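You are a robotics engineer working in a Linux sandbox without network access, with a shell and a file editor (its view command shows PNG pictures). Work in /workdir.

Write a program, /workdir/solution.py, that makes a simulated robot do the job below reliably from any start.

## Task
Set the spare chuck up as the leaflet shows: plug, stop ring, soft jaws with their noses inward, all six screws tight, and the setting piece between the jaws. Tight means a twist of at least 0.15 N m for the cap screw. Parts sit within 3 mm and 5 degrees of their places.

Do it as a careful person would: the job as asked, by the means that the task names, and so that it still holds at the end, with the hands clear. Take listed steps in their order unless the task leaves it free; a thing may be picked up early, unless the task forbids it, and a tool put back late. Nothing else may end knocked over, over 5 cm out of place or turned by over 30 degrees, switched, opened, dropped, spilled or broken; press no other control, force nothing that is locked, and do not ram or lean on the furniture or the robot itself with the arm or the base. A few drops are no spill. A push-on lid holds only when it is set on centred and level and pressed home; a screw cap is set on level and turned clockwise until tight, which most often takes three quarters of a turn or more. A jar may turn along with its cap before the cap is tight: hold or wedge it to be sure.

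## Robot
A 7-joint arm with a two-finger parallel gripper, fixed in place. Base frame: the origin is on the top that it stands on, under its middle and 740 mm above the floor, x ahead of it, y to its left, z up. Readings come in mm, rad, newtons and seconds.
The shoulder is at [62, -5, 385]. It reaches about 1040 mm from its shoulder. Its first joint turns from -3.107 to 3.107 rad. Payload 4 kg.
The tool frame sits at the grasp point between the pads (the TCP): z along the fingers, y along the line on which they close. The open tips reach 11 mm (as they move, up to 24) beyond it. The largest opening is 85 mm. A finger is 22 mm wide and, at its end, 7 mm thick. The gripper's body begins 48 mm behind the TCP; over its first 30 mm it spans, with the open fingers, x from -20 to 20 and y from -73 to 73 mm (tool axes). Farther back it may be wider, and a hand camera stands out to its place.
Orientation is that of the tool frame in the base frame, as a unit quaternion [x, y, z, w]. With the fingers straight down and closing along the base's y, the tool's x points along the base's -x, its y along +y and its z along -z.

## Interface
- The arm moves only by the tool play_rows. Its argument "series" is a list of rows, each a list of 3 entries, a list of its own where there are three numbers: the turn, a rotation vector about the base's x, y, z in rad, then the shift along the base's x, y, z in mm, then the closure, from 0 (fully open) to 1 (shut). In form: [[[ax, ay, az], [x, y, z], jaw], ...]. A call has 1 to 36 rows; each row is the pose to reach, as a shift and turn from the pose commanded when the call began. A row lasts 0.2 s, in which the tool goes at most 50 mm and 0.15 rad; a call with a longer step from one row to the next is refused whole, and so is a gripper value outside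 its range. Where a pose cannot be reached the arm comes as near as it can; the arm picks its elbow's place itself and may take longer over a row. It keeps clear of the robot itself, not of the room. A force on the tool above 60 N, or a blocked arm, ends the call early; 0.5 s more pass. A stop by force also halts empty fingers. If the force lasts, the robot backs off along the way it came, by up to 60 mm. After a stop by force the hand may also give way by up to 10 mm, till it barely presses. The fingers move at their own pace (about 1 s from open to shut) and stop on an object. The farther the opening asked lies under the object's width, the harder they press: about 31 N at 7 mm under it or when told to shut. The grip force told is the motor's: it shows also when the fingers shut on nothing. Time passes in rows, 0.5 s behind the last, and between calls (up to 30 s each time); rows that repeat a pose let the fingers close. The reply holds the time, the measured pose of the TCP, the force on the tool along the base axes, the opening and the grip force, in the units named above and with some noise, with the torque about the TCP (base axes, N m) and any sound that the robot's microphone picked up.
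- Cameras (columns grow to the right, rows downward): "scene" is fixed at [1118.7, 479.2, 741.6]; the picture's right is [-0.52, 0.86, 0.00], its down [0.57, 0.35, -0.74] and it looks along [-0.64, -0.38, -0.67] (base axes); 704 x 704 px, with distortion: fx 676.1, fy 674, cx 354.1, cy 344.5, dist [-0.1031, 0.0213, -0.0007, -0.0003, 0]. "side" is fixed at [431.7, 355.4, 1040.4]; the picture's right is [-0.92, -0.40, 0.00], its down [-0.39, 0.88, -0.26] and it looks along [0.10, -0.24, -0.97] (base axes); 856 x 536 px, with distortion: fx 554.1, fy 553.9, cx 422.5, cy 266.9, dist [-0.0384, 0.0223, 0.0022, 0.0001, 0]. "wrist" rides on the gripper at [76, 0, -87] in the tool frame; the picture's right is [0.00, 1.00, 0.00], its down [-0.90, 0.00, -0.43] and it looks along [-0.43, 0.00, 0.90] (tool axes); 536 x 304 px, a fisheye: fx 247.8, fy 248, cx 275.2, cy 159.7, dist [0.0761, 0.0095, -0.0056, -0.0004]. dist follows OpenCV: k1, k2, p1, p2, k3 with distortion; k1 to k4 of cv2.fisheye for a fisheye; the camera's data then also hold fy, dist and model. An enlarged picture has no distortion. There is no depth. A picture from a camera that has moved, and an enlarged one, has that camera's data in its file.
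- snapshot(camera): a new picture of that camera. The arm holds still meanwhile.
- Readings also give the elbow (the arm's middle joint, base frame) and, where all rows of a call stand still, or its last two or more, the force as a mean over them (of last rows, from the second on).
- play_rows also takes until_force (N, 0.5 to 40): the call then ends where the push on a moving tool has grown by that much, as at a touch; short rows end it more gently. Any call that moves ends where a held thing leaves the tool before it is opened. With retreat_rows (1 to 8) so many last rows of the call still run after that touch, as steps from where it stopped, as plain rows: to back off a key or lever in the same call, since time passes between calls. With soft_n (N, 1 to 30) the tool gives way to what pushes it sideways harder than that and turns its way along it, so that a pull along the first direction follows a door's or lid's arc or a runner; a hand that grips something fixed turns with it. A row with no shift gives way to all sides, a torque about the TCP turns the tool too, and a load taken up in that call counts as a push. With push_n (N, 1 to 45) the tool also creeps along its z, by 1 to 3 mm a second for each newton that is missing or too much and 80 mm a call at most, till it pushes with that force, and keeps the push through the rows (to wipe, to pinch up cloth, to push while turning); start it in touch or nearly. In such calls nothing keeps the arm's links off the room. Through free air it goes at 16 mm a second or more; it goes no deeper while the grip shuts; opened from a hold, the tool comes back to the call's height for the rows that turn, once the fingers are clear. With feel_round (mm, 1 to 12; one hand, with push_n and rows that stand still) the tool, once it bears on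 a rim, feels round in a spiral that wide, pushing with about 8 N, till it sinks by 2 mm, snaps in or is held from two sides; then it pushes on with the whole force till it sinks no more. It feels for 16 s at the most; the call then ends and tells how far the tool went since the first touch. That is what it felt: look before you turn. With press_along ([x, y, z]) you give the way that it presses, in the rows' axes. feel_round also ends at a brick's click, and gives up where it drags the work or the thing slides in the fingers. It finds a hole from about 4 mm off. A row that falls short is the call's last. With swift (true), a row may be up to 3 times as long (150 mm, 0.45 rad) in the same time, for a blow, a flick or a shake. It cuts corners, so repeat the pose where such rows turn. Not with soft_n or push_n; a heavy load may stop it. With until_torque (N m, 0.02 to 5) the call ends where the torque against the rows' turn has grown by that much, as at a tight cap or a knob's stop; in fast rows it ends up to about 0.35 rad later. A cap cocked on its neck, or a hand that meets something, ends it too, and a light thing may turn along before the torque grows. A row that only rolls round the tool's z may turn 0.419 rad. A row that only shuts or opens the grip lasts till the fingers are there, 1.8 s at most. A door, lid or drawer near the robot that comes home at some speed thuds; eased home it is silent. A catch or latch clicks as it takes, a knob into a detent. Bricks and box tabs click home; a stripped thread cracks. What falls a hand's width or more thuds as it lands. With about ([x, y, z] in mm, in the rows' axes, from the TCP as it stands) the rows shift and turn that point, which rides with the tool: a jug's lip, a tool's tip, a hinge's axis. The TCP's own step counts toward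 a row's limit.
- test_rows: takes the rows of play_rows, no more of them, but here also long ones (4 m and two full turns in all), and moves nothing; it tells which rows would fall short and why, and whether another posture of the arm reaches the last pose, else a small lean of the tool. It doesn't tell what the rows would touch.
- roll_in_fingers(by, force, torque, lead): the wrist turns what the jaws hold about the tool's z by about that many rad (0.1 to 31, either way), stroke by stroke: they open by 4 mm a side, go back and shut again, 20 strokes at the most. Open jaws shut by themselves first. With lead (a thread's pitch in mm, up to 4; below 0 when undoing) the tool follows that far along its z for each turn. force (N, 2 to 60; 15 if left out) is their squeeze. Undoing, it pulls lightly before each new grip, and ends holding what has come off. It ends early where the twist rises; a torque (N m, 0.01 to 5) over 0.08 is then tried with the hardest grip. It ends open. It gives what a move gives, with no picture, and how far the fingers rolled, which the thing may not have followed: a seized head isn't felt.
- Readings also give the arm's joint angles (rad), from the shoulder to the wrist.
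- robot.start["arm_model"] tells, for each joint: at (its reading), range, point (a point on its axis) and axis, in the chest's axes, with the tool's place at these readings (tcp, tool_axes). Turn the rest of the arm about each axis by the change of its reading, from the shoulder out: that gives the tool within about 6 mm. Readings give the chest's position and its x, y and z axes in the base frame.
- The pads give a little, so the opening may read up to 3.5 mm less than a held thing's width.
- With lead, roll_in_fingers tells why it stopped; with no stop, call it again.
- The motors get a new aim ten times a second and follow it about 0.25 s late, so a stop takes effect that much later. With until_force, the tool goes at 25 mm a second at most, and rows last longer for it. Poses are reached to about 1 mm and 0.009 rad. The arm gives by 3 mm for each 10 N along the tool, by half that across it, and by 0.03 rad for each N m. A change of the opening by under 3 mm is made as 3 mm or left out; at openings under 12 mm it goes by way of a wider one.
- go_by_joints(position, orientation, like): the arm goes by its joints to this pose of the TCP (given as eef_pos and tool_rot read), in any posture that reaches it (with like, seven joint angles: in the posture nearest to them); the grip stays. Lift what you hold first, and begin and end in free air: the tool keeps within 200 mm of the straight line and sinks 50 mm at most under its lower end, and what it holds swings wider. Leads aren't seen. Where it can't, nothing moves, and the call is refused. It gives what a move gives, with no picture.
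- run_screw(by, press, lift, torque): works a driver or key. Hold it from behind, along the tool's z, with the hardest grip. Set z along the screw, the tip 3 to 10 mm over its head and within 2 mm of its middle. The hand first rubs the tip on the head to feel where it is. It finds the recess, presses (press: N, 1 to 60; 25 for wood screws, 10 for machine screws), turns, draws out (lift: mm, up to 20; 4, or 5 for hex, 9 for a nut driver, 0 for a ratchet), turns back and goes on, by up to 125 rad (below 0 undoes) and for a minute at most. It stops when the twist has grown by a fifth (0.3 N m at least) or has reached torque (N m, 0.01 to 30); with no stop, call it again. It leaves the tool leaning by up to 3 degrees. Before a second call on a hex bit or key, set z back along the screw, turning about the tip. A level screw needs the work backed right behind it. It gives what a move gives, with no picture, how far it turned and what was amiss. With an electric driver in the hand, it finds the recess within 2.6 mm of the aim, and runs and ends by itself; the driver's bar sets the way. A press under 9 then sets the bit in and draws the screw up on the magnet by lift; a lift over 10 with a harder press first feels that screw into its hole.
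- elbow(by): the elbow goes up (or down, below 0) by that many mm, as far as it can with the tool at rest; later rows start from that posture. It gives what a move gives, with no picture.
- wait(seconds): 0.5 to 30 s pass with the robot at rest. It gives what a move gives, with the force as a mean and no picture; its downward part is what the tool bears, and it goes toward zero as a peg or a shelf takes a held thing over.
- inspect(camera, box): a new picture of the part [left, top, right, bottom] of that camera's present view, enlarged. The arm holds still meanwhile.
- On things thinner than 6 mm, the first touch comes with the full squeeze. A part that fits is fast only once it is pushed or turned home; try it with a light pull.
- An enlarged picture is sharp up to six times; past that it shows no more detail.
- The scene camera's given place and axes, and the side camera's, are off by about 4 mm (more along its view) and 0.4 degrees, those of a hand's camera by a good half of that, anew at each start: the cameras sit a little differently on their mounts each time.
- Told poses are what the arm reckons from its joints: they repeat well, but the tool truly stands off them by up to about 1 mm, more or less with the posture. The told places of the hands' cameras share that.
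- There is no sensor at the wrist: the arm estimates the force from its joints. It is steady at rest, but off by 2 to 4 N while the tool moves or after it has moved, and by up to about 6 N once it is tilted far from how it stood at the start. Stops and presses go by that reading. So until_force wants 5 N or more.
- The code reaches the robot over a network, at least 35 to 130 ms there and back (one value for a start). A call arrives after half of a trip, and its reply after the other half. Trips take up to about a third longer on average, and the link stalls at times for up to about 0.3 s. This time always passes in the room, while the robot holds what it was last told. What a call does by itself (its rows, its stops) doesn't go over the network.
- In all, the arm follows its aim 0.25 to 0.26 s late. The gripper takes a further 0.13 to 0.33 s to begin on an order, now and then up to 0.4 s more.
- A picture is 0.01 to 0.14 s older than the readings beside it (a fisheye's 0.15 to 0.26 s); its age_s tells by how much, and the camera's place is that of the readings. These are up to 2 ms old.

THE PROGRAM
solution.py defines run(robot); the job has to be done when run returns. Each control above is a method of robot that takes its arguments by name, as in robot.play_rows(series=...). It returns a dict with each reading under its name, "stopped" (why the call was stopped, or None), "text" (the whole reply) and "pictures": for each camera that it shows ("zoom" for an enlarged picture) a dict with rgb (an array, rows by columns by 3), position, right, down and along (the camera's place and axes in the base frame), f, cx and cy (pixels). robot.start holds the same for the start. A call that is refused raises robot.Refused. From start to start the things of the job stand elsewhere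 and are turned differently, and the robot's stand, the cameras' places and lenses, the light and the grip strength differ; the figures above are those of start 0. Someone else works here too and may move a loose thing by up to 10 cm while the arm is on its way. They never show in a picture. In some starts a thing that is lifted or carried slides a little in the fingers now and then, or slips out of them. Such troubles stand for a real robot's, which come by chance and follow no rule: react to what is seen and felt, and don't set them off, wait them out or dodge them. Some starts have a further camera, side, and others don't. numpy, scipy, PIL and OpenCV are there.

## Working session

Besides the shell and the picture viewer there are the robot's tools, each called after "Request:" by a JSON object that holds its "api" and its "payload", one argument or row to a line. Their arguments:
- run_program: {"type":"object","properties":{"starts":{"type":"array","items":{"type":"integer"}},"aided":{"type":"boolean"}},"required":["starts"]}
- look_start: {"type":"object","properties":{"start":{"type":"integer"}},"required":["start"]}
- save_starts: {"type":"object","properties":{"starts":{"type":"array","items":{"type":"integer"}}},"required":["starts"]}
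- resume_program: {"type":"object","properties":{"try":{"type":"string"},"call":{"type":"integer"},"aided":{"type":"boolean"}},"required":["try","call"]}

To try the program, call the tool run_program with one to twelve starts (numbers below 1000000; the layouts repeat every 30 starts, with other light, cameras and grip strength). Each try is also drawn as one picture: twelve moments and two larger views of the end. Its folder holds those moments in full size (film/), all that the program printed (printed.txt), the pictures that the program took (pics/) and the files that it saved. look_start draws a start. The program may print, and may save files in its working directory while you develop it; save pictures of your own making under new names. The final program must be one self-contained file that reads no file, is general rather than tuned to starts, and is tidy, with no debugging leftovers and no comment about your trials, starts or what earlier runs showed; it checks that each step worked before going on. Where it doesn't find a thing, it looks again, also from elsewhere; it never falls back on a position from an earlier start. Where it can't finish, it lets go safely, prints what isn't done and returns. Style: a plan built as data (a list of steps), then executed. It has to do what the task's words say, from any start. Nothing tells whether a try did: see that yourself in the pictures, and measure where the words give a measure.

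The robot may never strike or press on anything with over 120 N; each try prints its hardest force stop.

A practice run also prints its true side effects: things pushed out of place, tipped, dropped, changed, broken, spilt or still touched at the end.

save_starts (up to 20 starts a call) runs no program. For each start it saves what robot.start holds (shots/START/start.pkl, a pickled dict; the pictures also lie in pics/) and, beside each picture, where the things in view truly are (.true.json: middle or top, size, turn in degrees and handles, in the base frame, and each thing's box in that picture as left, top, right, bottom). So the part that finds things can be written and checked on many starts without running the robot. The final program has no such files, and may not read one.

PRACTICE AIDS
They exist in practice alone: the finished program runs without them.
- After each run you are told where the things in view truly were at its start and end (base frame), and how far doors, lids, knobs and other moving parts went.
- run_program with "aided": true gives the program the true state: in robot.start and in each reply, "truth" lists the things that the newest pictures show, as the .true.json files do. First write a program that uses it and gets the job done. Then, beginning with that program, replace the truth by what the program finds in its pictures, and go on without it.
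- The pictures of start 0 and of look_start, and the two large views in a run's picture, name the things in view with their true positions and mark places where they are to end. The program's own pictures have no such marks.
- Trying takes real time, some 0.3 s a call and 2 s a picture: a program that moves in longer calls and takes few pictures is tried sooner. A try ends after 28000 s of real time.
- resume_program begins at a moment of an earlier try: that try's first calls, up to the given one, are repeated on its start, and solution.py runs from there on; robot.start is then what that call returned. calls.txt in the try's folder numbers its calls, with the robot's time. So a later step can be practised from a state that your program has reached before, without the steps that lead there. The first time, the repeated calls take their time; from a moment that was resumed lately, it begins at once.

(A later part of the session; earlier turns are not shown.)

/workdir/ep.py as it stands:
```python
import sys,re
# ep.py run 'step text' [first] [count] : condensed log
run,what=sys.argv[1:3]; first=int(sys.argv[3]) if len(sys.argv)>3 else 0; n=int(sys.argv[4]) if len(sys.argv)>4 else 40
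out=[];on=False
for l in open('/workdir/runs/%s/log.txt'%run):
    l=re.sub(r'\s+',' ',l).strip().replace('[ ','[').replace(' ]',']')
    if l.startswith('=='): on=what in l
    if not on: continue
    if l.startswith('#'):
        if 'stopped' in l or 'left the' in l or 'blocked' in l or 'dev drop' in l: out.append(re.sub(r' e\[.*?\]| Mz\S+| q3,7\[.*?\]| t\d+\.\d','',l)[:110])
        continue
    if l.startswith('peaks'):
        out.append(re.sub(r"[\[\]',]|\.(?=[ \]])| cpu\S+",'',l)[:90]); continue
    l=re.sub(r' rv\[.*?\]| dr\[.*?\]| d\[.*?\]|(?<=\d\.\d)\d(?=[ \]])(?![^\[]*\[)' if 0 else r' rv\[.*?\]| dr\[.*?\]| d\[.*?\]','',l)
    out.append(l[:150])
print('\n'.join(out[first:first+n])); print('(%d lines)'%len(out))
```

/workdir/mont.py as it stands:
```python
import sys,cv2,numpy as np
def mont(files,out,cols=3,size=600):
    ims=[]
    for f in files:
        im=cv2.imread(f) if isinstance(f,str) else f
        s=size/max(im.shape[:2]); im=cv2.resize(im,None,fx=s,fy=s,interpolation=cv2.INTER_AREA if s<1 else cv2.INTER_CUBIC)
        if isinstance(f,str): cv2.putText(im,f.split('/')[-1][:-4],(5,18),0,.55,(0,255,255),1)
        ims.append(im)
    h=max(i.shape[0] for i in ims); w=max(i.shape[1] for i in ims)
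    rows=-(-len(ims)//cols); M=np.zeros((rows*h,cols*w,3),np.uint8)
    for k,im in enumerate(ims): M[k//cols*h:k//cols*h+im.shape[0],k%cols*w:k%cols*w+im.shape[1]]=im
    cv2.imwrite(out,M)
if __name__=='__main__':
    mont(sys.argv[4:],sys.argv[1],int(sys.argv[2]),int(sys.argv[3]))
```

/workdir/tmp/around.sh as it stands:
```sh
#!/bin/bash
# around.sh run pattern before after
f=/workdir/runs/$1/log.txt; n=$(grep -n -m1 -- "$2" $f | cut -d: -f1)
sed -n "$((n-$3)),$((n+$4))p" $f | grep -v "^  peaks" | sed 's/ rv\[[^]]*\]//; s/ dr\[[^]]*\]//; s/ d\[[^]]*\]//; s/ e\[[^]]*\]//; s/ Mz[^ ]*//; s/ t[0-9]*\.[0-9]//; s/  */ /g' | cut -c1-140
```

Request:
{"api": "run_program", "payload": {
  "starts": [300,301,306,312,313,314,315,316,318,319,321,322]
}}

```text
start 300: the program ran to its end; ended at 2476 s after 1016 calls; force stops 0; side effects: none; picture: runs/043_start300/film.png
truly, at the start (base frame, mm): bore plug middle [823.0, 75.0, 15.0], turned 31.0 degrees; stop ring middle [865.0, -51.0, 8.0], turned -35.0 degrees; setting piece middle [207.0, 50.0, 20.0], turned -21.0 degrees; soft jaw middle [718.0, 111.0, 14.0], turned -165.0 degrees; soft jaw middle [754.0, 25.0, 14.0], turned 96.0 degrees; soft jaw middle [708.0, -164.0, 14.0], turned 11.0 degrees; cap screw middle [337.0, 133.0, 23.0], turned 0.0 degrees; cap screw middle [305.0, 133.0, 23.0], turned 0.0 degrees; cap screw middle [273.0, 133.0, 23.0], turned 0.0 degrees; cap screw middle [337.0, 97.0, 23.0], turned 0.0 degrees; cap screw middle [305.0, 97.0, 23.0], turned 0.0 degrees; cap screw middle [273.0, 97.0, 23.0], turned 0.0 degrees; t-handle hex key middle [320.0, -50.0, 64.0], turned 180.0 degrees
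truly, at the end (base frame, mm): bore plug middle [520.0, -10.0, 69.0], turned 25.0 degrees; stop ring middle [520.0, -10.0, 78.0], turned -60.0 degrees; setting piece middle [520.0, -10.0, 106.0], turned -121.0 degrees; soft jaw middle [470.0, 19.0, 93.0], turned 150.0 degrees; soft jaw middle [520.0, -68.0, 93.0], turned -90.0 degrees; soft jaw middle [570.0, 19.0, 93.0], turned 30.0 degrees; cap screw middle [520.0, -84.0, 89.0], turned -34.0 degrees; cap screw middle [456.0, 27.0, 89.0], turned 174.0 degrees; cap screw middle [584.0, 27.0, 89.0], turned 142.0 degrees; cap screw middle [520.0, -56.0, 89.0], turned 179.0 degrees; cap screw middle [480.0, 13.0, 89.0], turned -117.0 degrees; cap screw middle [560.0, 13.0, 89.0], turned 177.0 degrees; t-handle hex key middle [320.0, -50.0, 64.0], turned -180.0 degrees; leaflet middle [410.0, -316.0, 133.0], turned -176.0 degrees
Trying to set soft jaw 3, nose inward: the soft jaw slipped out of the fingers.
Trying to set soft jaw 3, nose inward: the fingers did not get hold of the soft jaw.
Trying to put in screw 2: the screw slipped out of the fingers.
Trying to put in screw 6: the screw slipped out of the fingers.
Trying to put in screw 6: no screw was found that the hand can take.
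The chuck is set up.

start 301: the program ran to its end; ended at 1249 s after 522 calls; force stops 0; side effects: none; picture: runs/043_start301/film.png
truly, at the start (base frame, mm): bore plug middle [873.0, 65.0, 15.0], turned -63.0 degrees; stop ring middle [784.0, -107.0, 8.0], turned -15.0 degrees; setting piece middle [206.0, -95.0, 20.0], turned -38.0 degrees; soft jaw middle [719.0, 101.0, 14.0], turned 28.0 degrees; soft jaw middle [676.0, 10.0, 14.0], turned 166.0 degrees; soft jaw middle [702.0, -116.0, 14.0], turned -5.0 degrees; cap screw middle [337.0, 133.0, 23.0], turned 0.0 degrees; cap screw middle [305.0, 133.0, 23.0], turned 0.0 degrees; cap screw middle [273.0, 133.0, 23.0], turned 0.0 degrees; cap screw middle [337.0, 97.0, 23.0], turned 0.0 degrees; cap screw middle [305.0, 97.0, 23.0], turned 0.0 degrees; cap screw middle [273.0, 97.0, 23.0], turned 0.0 degrees; t-handle hex key middle [320.0, -50.0, 64.0], turned 180.0 degrees
truly, at the end (base frame, mm): bore plug middle [520.0, -10.0, 69.0], turned 96.0 degrees; stop ring middle [520.0, -10.0, 78.0], turned -16.0 degrees; setting piece middle [520.0, -10.0, 106.0], turned -1.0 degrees; soft jaw middle [520.0, -68.0, 93.0], turned -90.0 degrees; soft jaw middle [470.0, 19.0, 93.0], turned 150.0 degrees; soft jaw middle [570.0, 19.0, 93.0], turned 30.0 degrees; cap screw middle [520.0, -84.0, 89.0], turned -175.0 degrees; cap screw middle [456.0, 27.0, 89.0], turned -164.0 degrees; cap screw middle [584.0, 27.0, 89.0], turned -167.0 degrees; cap screw middle [520.0, -56.0, 89.0], turned -164.0 degrees; cap screw middle [480.0, 13.0, 89.0], turned -160.0 degrees; cap screw middle [560.0, 13.0, 89.0], turned 179.0 degrees; t-handle hex key middle [319.0, -49.0, 64.0], turned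 -180.0 degrees; leaflet middle [562.0, -273.0, 133.0], turned -175.0 degrees
Trying to put the stop ring on the plug: the fingers did not get hold of the stop ring.
The chuck is set up.

start 306: the program ran to its end; ended at 1260 s after 509 calls; force stops 0; side effects: none; picture: runs/043_start306/film.png
truly, at the start (base frame, mm): bore plug middle [866.0, 82.0, 15.0], turned -11.0 degrees; stop ring middle [836.0, -82.0, 8.0], turned 117.0 degrees; setting piece middle [163.0, -102.0, 20.0], turned -23.0 degrees; soft jaw middle [586.0, 170.0, 14.0], turned -11.0 degrees; soft jaw middle [736.0, 106.0, 14.0], turned -180.0 degrees; soft jaw middle [739.0, -24.0, 14.0], turned 30.0 degrees; cap screw middle [337.0, 133.0, 23.0], turned 0.0 degrees; cap screw middle [305.0, 133.0, 23.0], turned 0.0 degrees; cap screw middle [273.0, 133.0, 23.0], turned 0.0 degrees; cap screw middle [337.0, 97.0, 23.0], turned 0.0 degrees; cap screw middle [305.0, 97.0, 23.0], turned 0.0 degrees; cap screw middle [273.0, 97.0, 23.0], turned 0.0 degrees
truly, at the end (base frame, mm): bore plug middle [520.0, -10.0, 69.0], turned -178.0 degrees; stop ring middle [520.0, -10.0, 78.0], turned 99.0 degrees; setting piece middle [521.0, -10.0, 106.0], turned 22.0 degrees; soft jaw middle [470.0, 19.0, 93.0], turned 150.0 degrees; soft jaw middle [520.0, -68.0, 93.0], turned -90.0 degrees; soft jaw middle [570.0, 19.0, 93.0], turned 30.0 degrees; cap screw middle [520.0, -84.0, 89.0], turned -179.0 degrees; cap screw middle [456.0, 27.0, 89.0], turned -170.0 degrees; cap screw middle [584.0, 27.0, 89.0], turned -164.0 degrees; cap screw middle [520.0, -56.0, 89.0], turned -171.0 degrees; cap screw middle [480.0, 13.0, 89.0], turned -171.0 degrees; cap screw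 middle [560.0, 13.0, 89.0], turned 175.0 degrees; t-handle hex key middle [320.0, -49.0, 64.0], turned -180.0 degrees; leaflet middle [443.0, -256.0, 133.0], turned 167.0 degrees
The chuck is set up.

start 312: the program ran to its end; ended at 1512 s after 630 calls; force stops 0; side effects: none; picture: runs/043_start312/film.png
truly, at the start (base frame, mm): bore plug middle [540.0, 594.0, 15.0], turned 11.0 degrees; stop ring middle [711.0, 468.0, 8.0], turned 42.0 degrees; setting piece middle [207.0, 57.0, 20.0], turned 84.0 degrees; soft jaw middle [405.0, 606.0, 14.0], turned 48.0 degrees; soft jaw middle [412.0, 498.0, 14.0], turned 179.0 degrees; soft jaw middle [534.0, 483.0, 14.0], turned 61.0 degrees; cap screw middle [180.0, 297.0, 23.0], turned 45.0 degrees; cap screw middle [157.0, 274.0, 23.0], turned 45.0 degrees; cap screw middle [134.0, 252.0, 23.0], turned 45.0 degrees; cap screw middle [205.0, 272.0, 23.0], turned 45.0 degrees; cap screw middle [182.0, 249.0, 23.0], turned 45.0 degrees; cap screw middle [160.0, 226.0, 23.0], turned 45.0 degrees; leaflet middle [549.0, 70.0, 133.0], turned -152.0 degrees; t-handle hex key middle [297.0, 156.0, 64.0], turned -135.0 degrees
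truly, at the end (base frame, mm): bore plug middle [410.0, 325.0, 69.0], turned 13.0 degrees; stop ring middle [410.0, 325.0, 78.0], turned 25.0 degrees; setting piece middle [410.0, 326.0, 106.0], turned 132.0 degrees; soft jaw middle [354.0, 310.0, 93.0], turned -165.0 degrees; soft jaw middle [425.0, 381.0, 93.0], turned 75.0 degrees; soft jaw middle [451.0, 285.0, 93.0], turned -45.0 degrees; cap screw middle [462.0, 273.0, 89.0], turned -124.0 degrees; cap screw middle [339.0, 306.0, 89.0], turned -114.0 degrees; cap screw middle [429.0, 397.0, 89.0], turned -128.0 degrees; cap screw middle [443.0, 293.0, 89.0], turned -138.0 degrees; cap screw middle [366.0, 313.0, 89.0], turned -100.0 degrees; cap screw middle [422.0, 370.0, 89.0], turned -138.0 degrees; t-handle hex key middle [297.0, 155.0, 64.0], turned -135.0 degrees; leaflet middle [549.0, 70.0, 133.0], turned -152.0 degrees
The chuck is set up.

start 313: the program ran to its end; ended at 756 s after 392 calls; force stops 0; side effects: none; picture: runs/043_start313/film.png
truly, at the start (base frame, mm): bore plug middle [780.0, 173.0, 15.0], turned -9.0 degrees; stop ring middle [840.0, -46.0, 8.0], turned 3.0 degrees; setting piece middle [231.0, -28.0, 20.0], turned 10.0 degrees; soft jaw middle [587.0, 161.0, 14.0], turned 64.0 degrees; soft jaw middle [683.0, 80.0, 14.0], turned -25.0 degrees; soft jaw middle [723.0, -24.0, 14.0], turned 137.0 degrees; cap screw middle [337.0, 133.0, 23.0], turned 0.0 degrees; cap screw middle [305.0, 133.0, 23.0], turned 0.0 degrees; cap screw middle [273.0, 133.0, 23.0], turned 0.0 degrees; cap screw middle [337.0, 97.0, 23.0], turned 0.0 degrees; cap screw middle [305.0, 97.0, 23.0], turned 0.0 degrees; cap screw middle [273.0, 97.0, 23.0], turned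 0.0 degrees; t-handle hex key middle [320.0, -50.0, 64.0], turned 180.0 degrees
truly, at the end (base frame, mm): bore plug middle [520.0, -10.0, 69.0], turned -28.0 degrees; stop ring middle [520.0, -10.0, 78.0], turned -16.0 degrees; setting piece middle [231.0, -28.0, 20.0], turned 10.0 degrees; soft jaw middle [520.0, -68.0, 93.0], turned -90.0 degrees; soft jaw middle [470.0, 19.0, 93.0], turned 150.0 degrees; soft jaw middle [570.0, 19.0, 93.0], turned 30.0 degrees; cap screw middle [520.0, -84.0, 95.0], turned -10.0 degrees; cap screw middle [456.0, 27.0, 95.0], turned -2.0 degrees; cap screw middle [584.0, 27.0, 95.0], turned -2.0 degrees; cap screw middle [520.0, -56.0, 95.0], turned 1.0 degrees; cap screw middle [480.0, 13.0, 95.0], turned 4.0 degrees; cap screw middle [560.0, 13.0, 95.0], turned -16.0 degrees; chuck grease box middle [970.0, -370.0, 28.0], turned -176.0 degrees; leaflet middle [529.0, -264.0, 133.0], turned 170.0 degrees
Trying to tighten screw 1: the key slipped out of the fingers.
Trying to tighten screw 1: no key was found that the hand can take.
Trying to tighten screw 1: no key was found that the hand can take.
Trying to tighten screw 1: no key was found that the hand can take.
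Not done: tighten screw 1; tighten screw 2; tighten screw 3; tighten screw 4; tighten screw 5; tighten screw 6

start 314: the program ran to its end; ended at 1295 s after 516 calls; force stops 0; side effects: none; picture: runs/043_start314/film.png
truly, at the start (base frame, mm): bore plug middle [445.0, 679.0, 15.0], turned 42.0 degrees; stop ring middle [576.0, 647.0, 8.0], turned 48.0 degrees; setting piece middle [195.0, 130.0, 20.0], turned 43.0 degrees; soft jaw middle [323.0, 619.0, 14.0], turned 60.0 degrees; soft jaw middle [401.0, 558.0, 14.0], turned -117.0 degrees; soft jaw middle [500.0, 514.0, 14.0], turned -171.0 degrees; cap screw middle [109.0, 368.0, 23.0], turned 45.0 degrees; cap screw middle [86.0, 345.0, 23.0], turned 45.0 degrees; cap screw middle [64.0, 322.0, 23.0], turned 45.0 degrees; cap screw middle [134.0, 342.0, 23.0], turned 45.0 degrees; cap screw middle [112.0, 320.0, 23.0], turned 45.0 degrees; cap screw middle [89.0, 297.0, 23.0], turned 45.0 degrees; t-handle hex key middle [226.0, 226.0, 64.0], turned -135.0 degrees
truly, at the end (base frame, mm): bore plug middle [339.0, 396.0, 69.0], turned -111.0 degrees; stop ring middle [339.0, 396.0, 78.0], turned -119.0 degrees; setting piece middle [340.0, 396.0, 106.0], turned 70.0 degrees; soft jaw middle [354.0, 452.0, 93.0], turned 75.0 degrees; soft jaw middle [381.0, 355.0, 93.0], turned -45.0 degrees; soft jaw middle [284.0, 381.0, 93.0], turned -165.0 degrees; cap screw middle [392.0, 344.0, 89.0], turned -116.0 degrees; cap screw middle [268.0, 377.0, 89.0], turned -125.0 degrees; cap screw middle [359.0, 467.0, 89.0], turned -131.0 degrees; cap screw middle [372.0, 363.0, 89.0], turned -140.0 degrees; cap screw middle [295.0, 384.0, 89.0], turned -132.0 degrees; cap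 screw middle [351.0, 440.0, 89.0], turned -109.0 degrees; t-handle hex key middle [226.0, 226.0, 64.0], turned -135.0 degrees; leaflet middle [538.0, 210.0, 133.0], turned -119.0 degrees
The chuck is set up.

start 315: the program ran to its end; ended at 1410 s after 573 calls; force stops 0; side effects: none; picture: runs/043_start315/film.png
truly, at the start (base frame, mm): bore plug middle [565.0, 663.0, 15.0], turned 143.0 degrees; stop ring middle [706.0, 450.0, 8.0], turned 86.0 degrees; setting piece middle [255.0, 56.0, 20.0], turned 75.0 degrees; soft jaw middle [438.0, 576.0, 14.0], turned -109.0 degrees; soft jaw middle [541.0, 396.0, 14.0], turned 135.0 degrees; soft jaw middle [648.0, 363.0, 14.0], turned -69.0 degrees; cap screw middle [180.0, 297.0, 23.0], turned 45.0 degrees; cap screw middle [157.0, 274.0, 23.0], turned 45.0 degrees; cap screw middle [134.0, 252.0, 23.0], turned 45.0 degrees; cap screw middle [205.0, 271.0, 23.0], turned 45.0 degrees; cap screw middle [182.0, 249.0, 23.0], turned 45.0 degrees; cap screw middle [160.0, 226.0, 23.0], turned 45.0 degrees; t-handle hex key middle [297.0, 155.0, 64.0], turned -135.0 degrees; leaflet middle [625.0, 81.0, 133.0], turned -141.0 degrees
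truly, at the end (base frame, mm): bore plug middle [410.0, 325.0, 69.0], turned -131.0 degrees; stop ring middle [411.0, 325.0, 78.0], turned -31.0 degrees; setting piece middle [410.0, 325.0, 106.0], turned 113.0 degrees; soft jaw middle [354.0, 310.0, 93.0], turned -165.0 degrees; soft jaw middle [425.0, 381.0, 93.0], turned 75.0 degrees; soft jaw middle [451.0, 284.0, 93.0], turned -45.0 degrees; cap screw middle [463.0, 273.0, 89.0], turned -142.0 degrees; cap screw middle [339.0, 306.0, 89.0], turned -129.0 degrees; cap screw middle [429.0, 397.0, 89.0], turned -109.0 degrees; cap screw middle [443.0, 293.0, 89.0], turned -130.0 degrees; cap screw middle [366.0, 313.0, 89.0], turned -129.0 degrees; cap screw middle [422.0, 370.0, 89.0], turned -128.0 degrees; t-handle hex key middle [297.0, 155.0, 64.0], turned -135.0 degrees; leaflet middle [625.0, 81.0, 133.0], turned -141.0 degrees
Trying to put the plug in the bore: the plug slipped out of the fingers.
The chuck is set up.

start 316: the program ran to its end; ended at 1026 s after 638 calls; force stops 0; side effects: none; picture: runs/043_start316/film.png
truly, at the start (base frame, mm): bore plug middle [835.0, 144.0, 15.0], turned -5.0 degrees; stop ring middle [869.0, -41.0, 8.0], turned 31.0 degrees; setting piece middle [185.0, -106.0, 20.0], turned -29.0 degrees; soft jaw middle [690.0, 175.0, 14.0], turned -1.0 degrees; soft jaw middle [719.0, 32.0, 14.0], turned -3.0 degrees; soft jaw middle [751.0, -76.0, 14.0], turned 10.0 degrees; cap screw middle [337.0, 133.0, 23.0], turned 0.0 degrees; cap screw middle [305.0, 133.0, 23.0], turned 0.0 degrees; cap screw middle [273.0, 133.0, 23.0], turned 0.0 degrees; cap screw middle [337.0, 97.0, 23.0], turned 0.0 degrees; cap screw middle [305.0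, 97.0, 23.0], turned 0.0 degrees; cap screw middle [273.0, 97.0, 23.0], turned 0.0 degrees; t-handle hex key middle [320.0, -50.0, 64.0], turned 180.0 degrees; leaflet middle [513.0, -239.0, 133.0], turned -173.0 degrees
truly, at the end (base frame, mm): bore plug middle [520.0, -10.0, 69.0], turned -163.0 degrees; stop ring middle [520.0, -10.0, 78.0], turned -14.0 degrees; setting piece middle [185.0, -106.0, 20.0], turned -29.0 degrees; soft jaw middle [520.0, -68.0, 93.0], turned -90.0 degrees; soft jaw middle [470.0, 19.0, 93.0], turned 150.0 degrees; soft jaw middle [570.0, 19.0, 93.0], turned 30.0 degrees; cap screw middle [429.0, -25.0, 29.0], turned -33.0 degrees; cap screw middle [456.0, 27.0, 95.0], turned -2.0 degrees; cap screw middle [584.0, 27.0, 95.0], turned -16.0 degrees; cap screw middle [520.0, -56.0, 95.0], turned -3.0 degrees; cap screw middle [480.0, 13.0, 95.0], turned 0.0 degrees; cap screw middle [560.0, 13.0, 95.0], turned -16.0 degrees
Trying to put the plug in the bore: the plug slipped out of the fingers.
Trying to put the stop ring on the plug: the stop ring slipped out of the fingers.
Trying to put in screw 6: the screw slipped out of the fingers.
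Trying to put in screw 6: no screw was found that the hand can take.
Trying to put in screw 6: no screw was found that the hand can take.
Trying to put in screw 6: no screw was found that the hand can take.
Not done: put in screw 6; take the key; tighten screw 1; tighten screw 2; tighten screw 3; tighten screw 4; ti

start 318: the program ran to its end; ended at 1281 s after 511 calls; force stops 0; side effects: none; picture: runs/043_start318/film.png
truly, at the start (base frame, mm): bore plug middle [863.0, 119.0, 15.0], turned 0.0 degrees; stop ring middle [788.0, -67.0, 8.0], turned -36.0 degrees; setting piece middle [190.0, -83.0, 20.0], turned -25.0 degrees; soft jaw middle [636.0, 167.0, 14.0], turned -56.0 degrees; soft jaw middle [724.0, 109.0, 14.0], turned -154.0 degrees; soft jaw middle [674.0, 15.0, 14.0], turned -106.0 degrees; cap screw middle [337.0, 133.0, 23.0], turned 0.0 degrees; cap screw middle [305.0, 133.0, 23.0], turned 0.0 degrees; cap screw middle [273.0, 133.0, 23.0], turned 0.0 degrees; cap screw middle [337.0, 97.0, 23.0], turned 0.0 degrees; cap screw middle [305.0, 97.0, 23.0], turned 0.0 degrees; cap screw middle [273.0, 97.0, 23.0], turned 0.0 degrees; t-handle hex key middle [320.0, -50.0, 64.0], turned 180.0 degrees
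truly, at the end (base frame, mm): bore plug middle [520.0, -10.0, 69.0], turned -12.0 degrees; stop ring middle [520.0, -10.0, 78.0], turned -67.0 degrees; setting piece middle [520.0, -10.0, 106.0], turned 36.0 degrees; soft jaw middle [570.0, 19.0, 93.0], turned 30.0 degrees; soft jaw middle [470.0, 19.0, 93.0], turned 150.0 degrees; soft jaw middle [520.0, -68.0, 93.0], turned -90.0 degrees; cap screw middle [520.0, -84.0, 89.0], turned 179.0 degrees; cap screw middle [456.0, 27.0, 89.0], turned -168.0 degrees; cap screw middle [584.0, 27.0, 89.0], turned -167.0 degrees; cap screw middle [520.0, -56.0, 89.0], turned -168.0 degrees; cap screw middle [480.0, 13.0, 89.0], turned -166.0 degrees; cap screw middle [560.0, 13.0, 89.0], turned 153.0 degrees; t-handle hex key middle [320.0, -49.0, 64.0], turned 179.0 degrees; leaflet middle [557.0, -236.0, 133.0], turned -176.0 degrees
The chuck is set up.

start 319: the program ran to its end; ended at 1625 s after 711 calls; force stops 0; side effects: none; picture: runs/043_start319/film.png
truly, at the start (base frame, mm): bore plug middle [835.0, 65.0, 15.0], turned 22.0 degrees; stop ring middle [877.0, -22.0, 8.0], turned -5.0 degrees; setting piece middle [174.0, 55.0, 20.0], turned -32.0 degrees; soft jaw middle [736.0, 155.0, 14.0], turned 18.0 degrees; soft jaw middle [683.0, 50.0, 14.0], turned -145.0 degrees; soft jaw middle [678.0, -27.0, 14.0], turned 134.0 degrees; cap screw middle [337.0, 133.0, 23.0], turned 0.0 degrees; cap screw middle [305.0, 133.0, 23.0], turned 0.0 degrees; cap screw middle [273.0, 133.0, 23.0], turned 0.0 degrees; cap screw middle [337.0, 97.0, 23.0], turned 0.0 degrees; cap screw middle [305.0, 97.0, 23.0], turned 0.0 degrees; cap screw middle [273.0, 97.0, 23.0], turned 0.0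 degrees; leaflet middle [603.0, -272.0, 133.0], turned 173.0 degrees; t-handle hex key middle [320.0, -50.0, 64.0], turned 180.0 degrees
truly, at the end (base frame, mm): bore plug middle [520.0, -10.0, 69.0], turned 29.0 degrees; stop ring middle [520.0, -10.0, 78.0], turned -139.0 degrees; setting piece middle [520.0, -10.0, 106.0], turned -32.0 degrees; soft jaw middle [570.0, 19.0, 93.0], turned 30.0 degrees; soft jaw middle [520.0, -68.0, 93.0], turned -90.0 degrees; soft jaw middle [470.0, 19.0, 93.0], turned 150.0 degrees; cap screw middle [520.0, -84.0, 89.0], turned 177.0 degrees; cap screw middle [456.0, 27.0, 89.0], turned -167.0 degrees; cap screw middle [584.0, 27.0, 89.0], turned 177.0 degrees; cap screw middle [520.0, -56.0, 89.0], turned 178.0 degrees; cap screw middle [480.0, 13.0, 89.0], turned -164.0 degrees; cap screw middle [560.0, 13.0, 89.0], turned 172.0 degrees; t-handle hex key middle [320.0, -50.0, 64.0], turned -180.0 degrees; leaflet middle [603.0, -272.0, 133.0], turned 173.0 degrees
Trying to tighten screw 2: the key slipped out of the fingers.
The chuck is set up.

start 321: the program ran to its end; ended at 1535 s after 638 calls; force stops 0; side effects: none; picture: runs/043_start321/film.png
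truly, at the start (base frame, mm): bore plug middle [798.0, 90.0, 15.0], turned 27.0 degrees; stop ring middle [838.0, -125.0, 8.0], turned -168.0 degrees; setting piece middle [205.0, -33.0, 20.0], turned -32.0 degrees; soft jaw middle [658.0, 122.0, 14.0], turned 97.0 degrees; soft jaw middle [689.0, -3.0, 14.0], turned 177.0 degrees; soft jaw middle [730.0, -77.0, 14.0], turned -38.0 degrees; cap screw middle [337.0, 133.0, 23.0], turned 0.0 degrees; cap screw middle [305.0, 133.0, 23.0], turned 0.0 degrees; cap screw middle [273.0, 133.0, 23.0], turned 0.0 degrees; cap screw middle [337.0, 97.0, 23.0], turned 0.0 degrees; cap screw middle [305.0, 97.0, 23.0], turned 0.0 degrees; cap screw middle [273.0, 97.0, 23.0], turned 0.0 degrees; leaflet middle [539.0, -303.0, 133.0], turned 169.0 degrees; t-handle hex key middle [320.0, -50.0, 64.0], turned 180.0 degrees
truly, at the end (base frame, mm): bore plug middle [520.0, -10.0, 69.0], turned 21.0 degrees; stop ring middle [520.0, -10.0, 78.0], turned 75.0 degrees; setting piece middle [520.0, -10.0, 106.0], turned 39.0 degrees; soft jaw middle [470.0, 19.0, 93.0], turned 150.0 degrees; soft jaw middle [570.0, 19.0, 93.0], turned 30.0 degrees; soft jaw middle [520.0, -68.0, 93.0], turned -90.0 degrees; cap screw middle [520.0, -84.0, 89.0], turned 172.0 degrees; cap screw middle [456.0, 27.0, 89.0], turned -178.0 degrees; cap screw middle [584.0, 27.0, 89.0], turned -175.0 degrees; cap screw middle [520.0, -56.0, 89.0], turned -176.0 degrees; cap screw middle [480.0, 13.0, 89.0], turned 177.0 degrees; cap screw middle [560.0, 13.0, 89.0], turned 169.0 degrees; t-handle hex key middle [320.0, -50.0, 64.0], turned 180.0 degrees; leaflet middle [539.0, -303.0, 133.0], turned 169.0 degrees
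The chuck is set up.

start 322: the program ran to its end; ended at 1944 s after 830 calls; force stops 0; side effects: none; picture: runs/043_start322/film.png
truly, at the start (base frame, mm): bore plug middle [864.0, 77.0, 15.0], turned -140.0 degrees; stop ring middle [870.0, -63.0, 8.0], turned -37.0 degrees; setting piece middle [220.0, -1.0, 20.0], turned -3.0 degrees; soft jaw middle [733.0, 119.0, 14.0], turned 23.0 degrees; soft jaw middle [726.0, 40.0, 14.0], turned 62.0 degrees; soft jaw middle [745.0, -58.0, 14.0], turned -142.0 degrees; cap screw middle [337.0, 133.0, 23.0], turned 0.0 degrees; cap screw middle [305.0, 133.0, 23.0], turned 0.0 degrees; cap screw middle [273.0, 133.0, 23.0], turned 0.0 degrees; cap screw middle [337.0, 97.0, 23.0], turned 0.0 degrees; cap screw middle [305.0, 97.0, 23.0], turned 0.0 degrees; cap screw middle [273.0, 97.0, 23.0], turned 0.0 degrees
truly, at the end (base frame, mm): bore plug middle [520.0, -10.0, 69.0], turned 18.0 degrees; stop ring middle [520.0, -10.0, 78.0], turned 163.0 degrees; setting piece middle [520.0, -10.0, 106.0], turned 21.0 degrees; soft jaw middle [520.0, -68.0, 93.0], turned -90.0 degrees; soft jaw middle [470.0, 19.0, 93.0], turned 150.0 degrees; soft jaw middle [570.0, 19.0, 93.0], turned 30.0 degrees; cap screw middle [520.0, -84.0, 89.0], turned -62.0 degrees; cap screw middle [456.0, 27.0, 89.0], turned -175.0 degrees; cap screw middle [584.0, 27.0, 89.0], turned -166.0 degrees; cap screw middle [520.0, -56.0, 89.0], turned -169.0 degrees; cap screw middle [480.0, 13.0, 89.0], turned 72.0 degrees; cap screw middle [560.0, 13.0, 89.0], turned 172.0 degrees; t-handle hex key middle [320.0, -50.0, 64.0], turned -179.0 degrees; leaflet middle [429.0, -262.0, 133.0], turned 174.0 degrees
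Trying to put in screw 3: the screw slipped out of the fingers.
Trying to put in screw 6: the screw slipped out of the fingers.
The chuck is set up.
```

```bash
cd /workdir; tmp/around.sh 043_start313 "key slipped" 14 26; python3 mont.py tmp/m.jpg 2 640 runs/043_start313/film/1[01]*.png
```

```text
 #226 play10 [318.6 -50. 114.1] yaw-179 tilt-0 F[0.3, 1.1, 1.6] w32.0 g0 q3,7[-0. 0.2] 
 #227 play1 [319. -50.2 114.3] yaw-180 tilt-0 F[0.6, 0.7, 0.3] w17.7 g35 q3,7[-0. 0.2] 
 #228 play3 [318.9 -50.6 154.2] yaw-180 tilt-0 F[-1.2, 0.9, -2.1] w17.7 g35 q3,7[-0. 0.2] 
 #229 play1 [318.9 -50.4 160.3] yaw-180 tilt-0 F[-0.7, 0.8, -0.6] w17.7 g35 q3,7[-0. 0.2] 
 #230 go_b [319.4 -50.7 166.3] yaw-164 tilt-0 F[-0.8, 2.5, -2.2] w17.7 g35 q3,7[-0. 0.5] 
 #231 wait [319.2 -50.6 166.1] yaw-164 tilt-0 F[-0.8, 2.4, -2.2] w17.7 g35 q3,7[-0. 0.5] 
 o059 sight_key KEY q0.99 at [319.43 -50.91 59.8 ] 
 #233 go_b [319.1 -50.5 165.9] yaw16 tilt0 F[-0.6, -0.1, 0.1] w17.7 g34 q3,7[ 0. -2.6] 
 #234 wait [319.1 -50.5 166. ] yaw16 tilt0 F[-0.6, 0.0, 0.1] w17.7 g34 q3,7[ 0. -2.6] 
 o060 sight_key KEY q0.95 at [319.35 -50.87 60. ] 
== tighten screw 1 (call 235, t 387, wall 608)
 #236 go_b [400. 33.5 161.4] yaw-213 tilt-0 F[-0.2, 1.8, -0.2] w0.0 g28 q3,7[ 0. -0.6] the held thing left the tool; the commanded pose is n
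 #237 wait [400.1 33.4 161.6] yaw-213 tilt-0 F[-0.3, 1.9, -0.2] w0.0 g27 q3,7[ 0. -0.6] 
 #238 play1 [400.1 33.3 161.6] yaw-213 tilt-0 F[-0.3, 1.9, -0.2] w24.8 g0 q3,7[ 0. -0.6] 
Trying to tighten screw 1: the key slipped out of the fingers.
== tighten screw 1 (call 238, t 397, wall 618)
 #239 go_b [383.8 57.7 166.9] yaw-240 tilt-25 F[-1.5, 2.0, -1.3] w24.8 g0 q3,7[ 0. -2.5] 
 #240 play1 [383.8 57.7 166.7] yaw-240 tilt-25 F[-1.5, 2.0, -1.3] w84.7 g0 q3,7[ 0. -2.5] 
 o062 level_fit KEY q0.39 at [409.88 100.92 116. ] TOPPLED13<-TOPPLED10 0.65 cpu0.4
 o063 leaning_fit KEY q0.58 at [426.76 -4.23 13.42] TOPPLED10<-TOPPLED10 0.65 cpu4.5
 o064 level_fit KEY q0.20 at [269.39 79.88 3.69] TOPPLED10<-TOPPLED10 0.41 cpu0.4
 o065 leaning_fit KEY q0.49 at [279.26 76.29 6.85] TOPPLED10<-TOPPLED10 0.41 cpu4.2
 o066 level_fit KEY q0.34 at [416.32 101.92 116. ] TOPPLED13<-TOPPLED10 0.35 cpu0.5
 o067 leaning_fit KEY q0.43 at [421.59 95.62 118.75] TOPPLED13<-TOPPLED10 0.35 cpu4.6
 o068 level_fit KEY q0.40 at [437.05 104.78 116. ] TOPPLED13<-TOPPLED13 0.25 cpu0.4
 o069 leaning_fit KEY q0.35 at [430.65 -2.51 12.85] TOPPLED10<-TOPPLED13 0.25 cpu4.7
 o070 level_fit KEY q0.22 at [265.16 -46.64 116. ] TOPPLED13<-TOPPLED10 0.19 cpu0.4
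 o071 leaning_fit KEY q0.15 at [343.21 -16.01 143.64] TOPPLED13<-TOPPLED10 0.19 cpu4.5
 plan TOPPLED10 w76 [414.7 99.5 41.5] yaw-76 tilt27 -> KEY_IN_STAND [319. -51. 6.] drop0 cpu0.3
 #247 go_b [425.4 125.2 86.2] yaw-76 tilt27 F[-0.4, 3.0, 1.4] w84.7 g0 q3,7[-0. 1.1] 
 #248 play2 [425.2 125.2 76.8] yaw-76 tilt27 F[-0.7, 2.9, 2.6] w84.7 g0 q3,7[-0. 1.1] 
 #249 play1 [425.3 125. 76.1] yaw-76 tilt27 F[-0.1, 3.1, 2.0] w84.7 g0 q3,7[-0. 1.1] 
 o072 examine KEY q0.36 at [413.42 91.06 21.14] 
 o073 level_fit KEY q0.00 at [428.8 -48.43 3.69] TOPPLED10<-TOPPLED10 1.58 cpu0.8
 o074 leaning_fit KEY q0.48 at [427.2 -4.35 18.16] TOPPLED10<-TOPPLED10 1.58 cpu4.8
 plan TOPPLED10 w22 [390.1 98.1 27.9] yaw-171 tilt5 -> TOPPLED10 [766. 82. 4.] drop0 cpu0.7
 #251 play1 [425.4 125.1 104.4] yaw-76 tilt27 F[-0.4, 1.9, -0.4] w84.7 g0 q3,7[-0. 1.1] 
 #252 go_b [393.9 104.6 87.2] yaw-171 tilt5 F[-1.0, 1.0, -1.1] w84.7 g0 q3,7[ 0. -0.5] 
 #253 play2 [393.4 104.2 71.7] yaw-171 tilt5 F[-1.3, 0.4, 1.8] w84.7 g0 q3,7[ 0. -0.5] 
```

View /workdir/runs/043_start313/film.png

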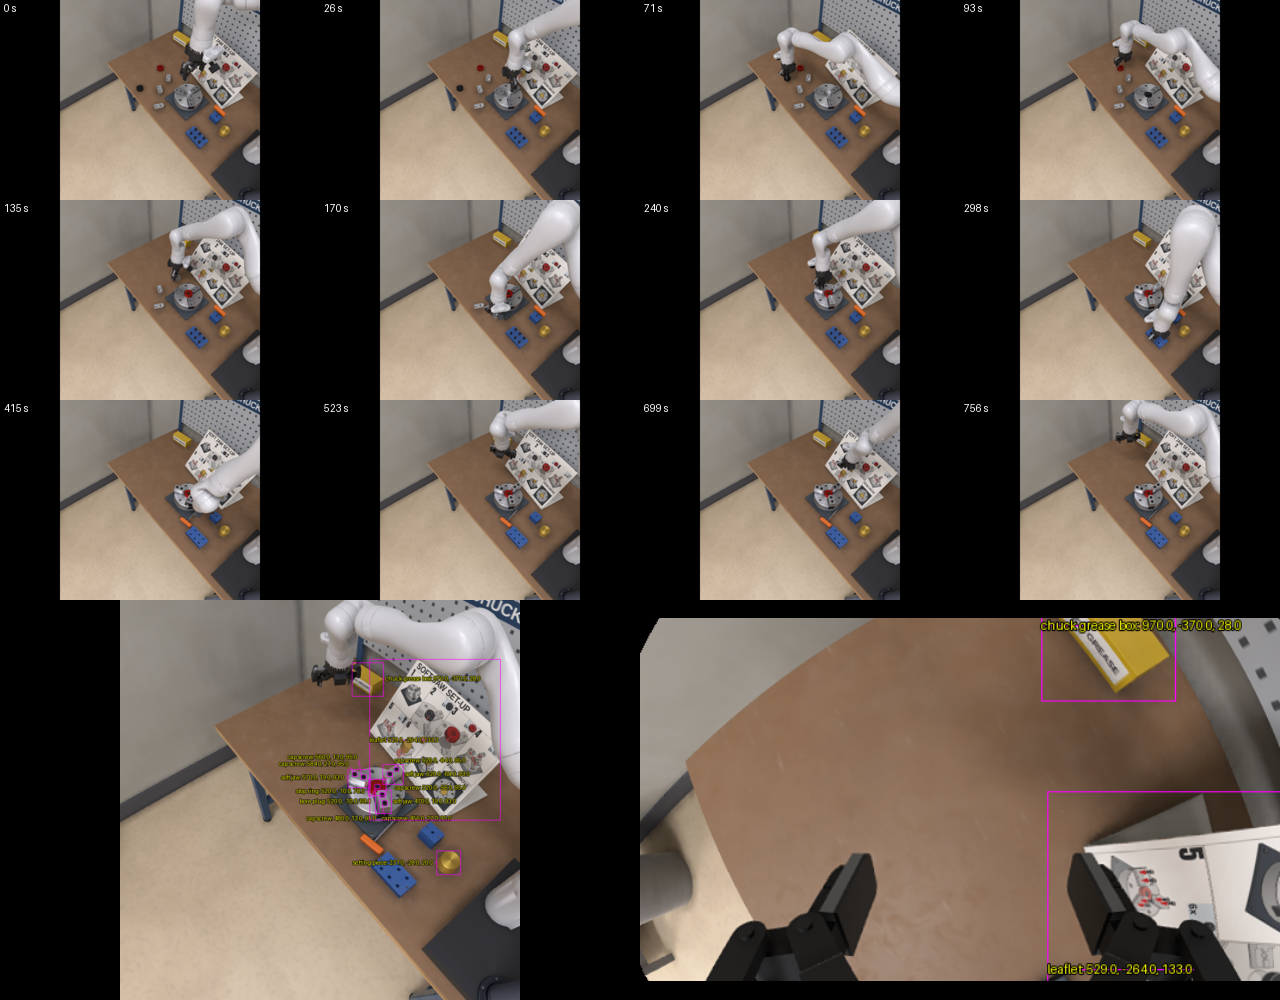

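```bash
cd /workdir; python3 ep.py 043_start313 'tighten screw 1' 16 44 | cut -c1-125; cd runs/043_start313; python3 ../../mont.py ../../tmp/m.jpg 3 430 o061* o063* o072* o074* o075* o077*
```

```text
plan TOPPLED10 w76 [414.7 99.5 41.5] yaw-76 tilt27 -> KEY_IN_STAND [319. -51. 6.] drop0 cpu0.3
o072 examine KEY q0.36 at [413.42 91.06 21.14]
o073 level_fit KEY q0.00 at [428.8 -48.43 3.69] TOPPLED10<-TOPPLED10 1.58 cpu0.8
o074 leaning_fit KEY q0.48 at [427.2 -4.35 18.16] TOPPLED10<-TOPPLED10 1.58 cpu4.8
plan TOPPLED10 w22 [390.1 98.1 27.9] yaw-171 tilt5 -> TOPPLED10 [766. 82. 4.] drop0 cpu0.7
o075 examine KEY q0.61 at [420.87 -4.07 10.81]
o076 level_fit KEY q0.59 at [417.36 -5.55 3.69] TOPPLED10<-TOPPLED10 1.48 cpu0.8
o077 leaning_fit KEY q0.99 at [424.19 -3.96 17.94] TOPPLED10<-TOPPLED10 1.48 cpu0.1
plan TOPPLED10 None cpu0.2
push None cpu0.4
plan TOPPLED10 None cpu0.2
push None cpu0.4
plan TOPPLED10 None cpu0.2
push None cpu0.4
plan TOPPLED10 None cpu0.2
o078 search KEY q0.13 at [317.35 -44.07 6.]
peaks TOPPLED10 403 93 28 0.67 373 87 9 0.38 427 93 27 0.30
peaks TOPPLED13 441 95 29 0.28 399 91 30 0.28 372 91 11 0.17
o080 level_fit KEY q0.00 at [266.51 85.41 3.69] TOPPLED10<-TOPPLED10 0.38 cpu0.4
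o081 leaning_fit KEY q0.48 at [272.27 61.89 61.87] TOPPLED10<-TOPPLED10 0.38 cpu4.4
o082 search KEY q0.24 at [319.8 -53.35 6.]
peaks TOPPLED10 
peaks TOPPLED13 250 -53 11 0.09
o084 level_fit KEY q0.00 at [203.46 40.96 3.69] TOPPLED10<-TOPPLED13 0.09 cpu0.4
o085 leaning_fit KEY q0.35 at [205.19 25.88 36.44] TOPPLED13<-TOPPLED13 0.09 cpu4.3
peaks TOPPLED10 222 -58 9 0.21 231 -58 9 0.14
peaks TOPPLED13 215 -54 11 0.05
o087 level_fit KEY q0.00 at [189.03 37.46 3.69] TOPPLED10<-TOPPLED10 0.21 cpu0.4
o088 leaning_fit KEY q0.32 at [195.6 -76.32 153.79] TOPPLED13<-TOPPLED10 0.21 cpu4.2
peaks TOPPLED10 406 101 28 0.70 427 101 28 0.30 373 92 24 0.29
peaks TOPPLED13 409 101 29 0.49 426 104 29 0.32 373 92 27 0.29
peaks TOPPLED10 592 -206 39 0.17
peaks TOPPLED13 
o091 level_fit KEY q0.00 at [692.4 -236.24 33.69] TOPPLED10<-TOPPLED10 0.17 cpu0.4
o092 leaning_fit KEY q0.41 at [683.32 -193.17 2.41] TOPPLED10<-TOPPLED10 0.17 cpu4.3
peaks TOPPLED10 377 88 28 0.32 362 97 29 0.31
peaks TOPPLED13 376 99 29 0.34 374 99 28 0.34
peaks TOPPLED10 417 99 28 0.59 426 102 28 0.43 375 84 9 0.29
peaks TOPPLED13 417 97 30 0.39 435 100 30 0.39
o095 level_fit KEY q0.00 at [267.91 74.51 3.69] TOPPLED10<-TOPPLED10 0.29 cpu0.4
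o096 leaning_fit KEY q0.31 at [311.94 86.69 46.82] TOPPLED10<-TOPPLED10 0.29 cpu4.8
peaks TOPPLED10 588 -206 39 0.18
peaks TOPPLED13 
o098 level_fit KEY q0.00 at [473.92 -215.8 33.69] TOPPLED10<-TOPPLED10 0.18 cpu0.4
(173 lines)
```

View /workdir/tmp/m.jpg

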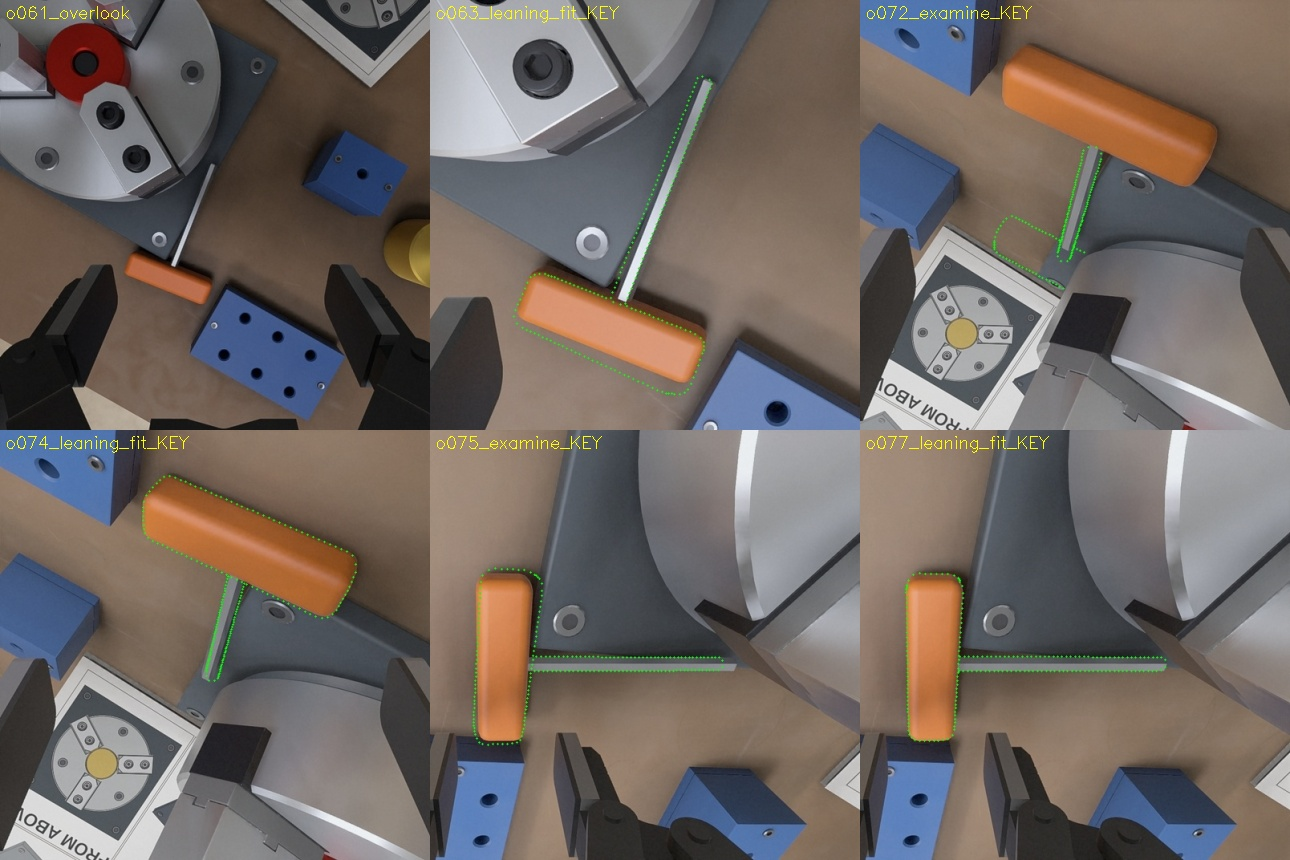

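```bash
cd /workdir; tmp/around.sh 043_start316 "screw slipped" 7 3; python3 ep.py 043_start316 'screw 6' 5 32 | cut -c1-125;  grep -c "^  plan" runs/043_start316/log.txt; python3 ep.py 043_start316 'screw 6' 0 1000 | grep "^plan\|^push\|q0.[6-9]" | cut -c1-125 | head -30
```

```text
 #238 go_b [320.7 45.8 101.1] yaw-196 tilt-0 F[1.4, 1.4, 0.4] w13.3 g35 q3,7[ 0. -0.4] 
 #239 play1 [320.4 45.9 119.1] yaw-195 tilt-0 F[1.2, 0.4, -1.7] w13.3 g35 q3,7[ 0. -0.4] 
 #240 go_b [389.8 -9.5 119.6] yaw-195 tilt0 F[0.3, 1.1, -0.2] w13.3 g35 q3,7[-0. -0.3] 
 #241 play2 [389.4 -9.2 177.7] yaw-195 tilt-0 F[1.3, 1.3, -0.8] w13.3 g35 q3,7[-0. -0.3] 
 #242 go_b [446.8 -35.1 177.5] yaw-195 tilt-0 F[1.6, 0.4, 0.8] w0.0 g27 q3,7[-0. -0.2] the held thing left the tool; the commanded pose is n
 #243 wait [445. -33.8 177.8] yaw-195 tilt-0 F[2.0, -0.5, 1.1] w0.0 g28 q3,7[-0. -0.2] 
 #244 play1 [445. -33.8 177.8] yaw-195 tilt-0 F[1.9, -0.8, 1.0] w20.1 g0 q3,7[-0. -0.2] 
Trying to put in screw 6: the screw slipped out of the fingers.
== put in screw 6 (call 244, t 405, wall 632)
 #245 go_b [417.2 -34.2 241.2] yaw-180 tilt-25 F[0.2, 0.0, -0.6] w20.1 g0 q3,7[-0. 1.] 
 #246 play1 [417.2 -34.3 241.2] yaw-180 tilt-25 F[0.1, -0.1, -0.6] w85.1 g0 q3,7[-0. 1.] 
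Trying to put in screw 6: the screw slipped out of the fingers.
== put in screw 6 (call 244, t 405, wall 632)
peaks TOPPLED9 396 -191 70 0.47 331 -68 47 0.44 489 -6 86 0.44 554 10 118 0.44
peaks TOPPLED11 433 -37 40 0.49 429 -24 40 0.34 433 -91 40 0.30 313 -74 30 0.26
peaks TOPPLED12 433 -35 36 0.56 284 -70 26 0.31 429 -24 36 0.30 476 -92 36 0.25
o063 level_fit SCREW q0.28 at [434.25 -36.43 10.] TOPPLED11<-TOPPLED12 0.56 cpu0.2
o064 leaning_fit SCREW q0.48 at [438.07 -39.37 69.59] TOPPLED11<-TOPPLED12 0.56 cpu0.9
o065 level_fit SCREW q0.00 at [497.45 19.62 82.87] TOPPLED9<-TOPPLED9 0.44 cpu0.3
o066 leaning_fit SCREW q0.24 at [470.3 -9.62 137.13] TOPPLED12<-TOPPLED9 0.44 cpu1.0
o067 level_fit SCREW q0.00 at [340.18 -46.12 43.87] TOPPLED9<-TOPPLED9 0.44 cpu0.3
o068 leaning_fit SCREW q0.19 at [325.78 -42.82 51.56] TOPPLED9<-TOPPLED9 0.44 cpu1.1
o069 level_fit SCREW q0.00 at [396.99 -172.27 66.87] TOPPLED9<-TOPPLED9 0.47 cpu0.3
o070 leaning_fit SCREW q0.42 at [425.34 -190.85 74.51] TOPPLED9<-TOPPLED9 0.47 cpu1.0
o071 level_fit SCREW q0.00 at [507.53 -70.79 73.87] TOPPLED9<-TOPPLED9 0.39 cpu0.3
o072 leaning_fit SCREW q0.17 at [500.1 -66. 101.37] TOPPLED9<-TOPPLED9 0.39 cpu1.1
o073 level_fit SCREW q0.22 at [469.37 -0.22 73.87] TOPPLED9<-TOPPLED9 0.34 cpu0.3
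o074 leaning_fit SCREW q0.35 at [441.42 7.49 138.1] TOPPLED12<-TOPPLED9 0.34 cpu1.0
o075 level_fit SCREW q0.00 at [539.36 19.34 73.87] TOPPLED9<-TOPPLED9 0.38 cpu0.3
o076 leaning_fit SCREW q0.13 at [528.87 16.63 99.38] TOPPLED9<-TOPPLED9 0.38 cpu1.0
plan TOPPLED11 w13 [430.6 -22.9 117.7] yaw-246 tilt-1 -> SCREW_IN_BLOCK [519. -84. 79.] drop7 cpu0.6
o077 examine SCREW q0.23 at [437.31 -41.41 69.59]
o078 level_fit SCREW q0.13 at [428.11 -14.72 42.7] TOPPLED12<-TOPPLED11 1.48 cpu0.6
o079 leaning_fit SCREW q0.35 at [442.3 -50.83 69.2] TOPPLED11<-TOPPLED11 1.48 cpu1.0
peaks TOPPLED9 394 -186 58 0.42 392 -171 29 0.40 435 -174 42 0.39 360 81 7 0.37
peaks TOPPLED11 433 -90 40 0.40 430 -28 40 0.39 392 -170 48 0.34 430 -25 40 0.28
peaks TOPPLED12 433 -35 36 0.46 433 -95 36 0.28 316 -75 26 0.24 394 -170 45 0.24
o081 level_fit SCREW q0.80 at [429.02 -25.85 10.] TOPPLED11<-TOPPLED12 0.46 cpu0.3
plan TOPPLED11 None cpu0.9
push None cpu12.9
plan TOPPLED11 None cpu0.9
push None cpu13.4
plan TOPPLED11 None cpu0.9
(676 lines)
50
plan SCREW_IN_BLOCK w13 [336.6 132.5 54.9] yaw-180 tilt0 -> SCREW_IN_BLOCK [519. -84. 79.] drop7 cpu0.1
o061 examine SCREW q0.84 at [336.43 132.9 5.99]
plan SCREW_IN_BLOCK w13 [336.4 132.9 54.9] yaw-179 tilt-0 -> SCREW_IN_BLOCK [519. -84. 79.] drop7 cpu0.1
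plan TOPPLED11 w13 [430.6 -22.9 117.7] yaw-246 tilt-1 -> SCREW_IN_BLOCK [519. -84. 79.] drop7 cpu0.6
o081 level_fit SCREW q0.80 at [429.02 -25.85 10.] TOPPLED11<-TOPPLED12 0.46 cpu0.3
plan TOPPLED11 None cpu0.9
push None cpu12.9
plan TOPPLED11 None cpu0.9
push None cpu13.4
plan TOPPLED11 None cpu0.9
push None cpu13.6
plan TOPPLED11 None cpu0.9
o102 leaning_fit SCREW q0.67 at [419.81 -21.43 31.2] TOPPLED11<-TOPPLED9 0.31 cpu1.0
plan TOPPLED11 None cpu0.4
plan TOPPLED12 None cpu0.5
plan TOPPLED11 None cpu0.5
plan TOPPLED11 None cpu0.9
plan TOPPLED12 None cpu0.5
push None cpu4.4
plan TOPPLED11 None cpu0.5
push None cpu12.6
plan TOPPLED11 None cpu0.9
push None cpu8.3
plan TOPPLED12 None cpu0.5
o240 level_fit SCREW q0.61 at [433.48 -35.65 42.7] TOPPLED12<-TOPPLED12 0.55 cpu0.3
plan TOPPLED9 None cpu0.1
o289 leaning_fit SCREW q0.73 at [420.08 -20.86 31.75] TOPPLED11<-TOPPLED9 0.31 cpu1.1
plan TOPPLED11 None cpu0.5
plan TOPPLED9 None cpu0.1
plan TOPPLED11 None cpu0.9
```

```bash
cd /workdir/runs/043_start316; python3 ../../mont.py ../../tmp/m.jpg 3 430 o062* o063* o081* o102* o240* o289*
```

```text
(no output)
```

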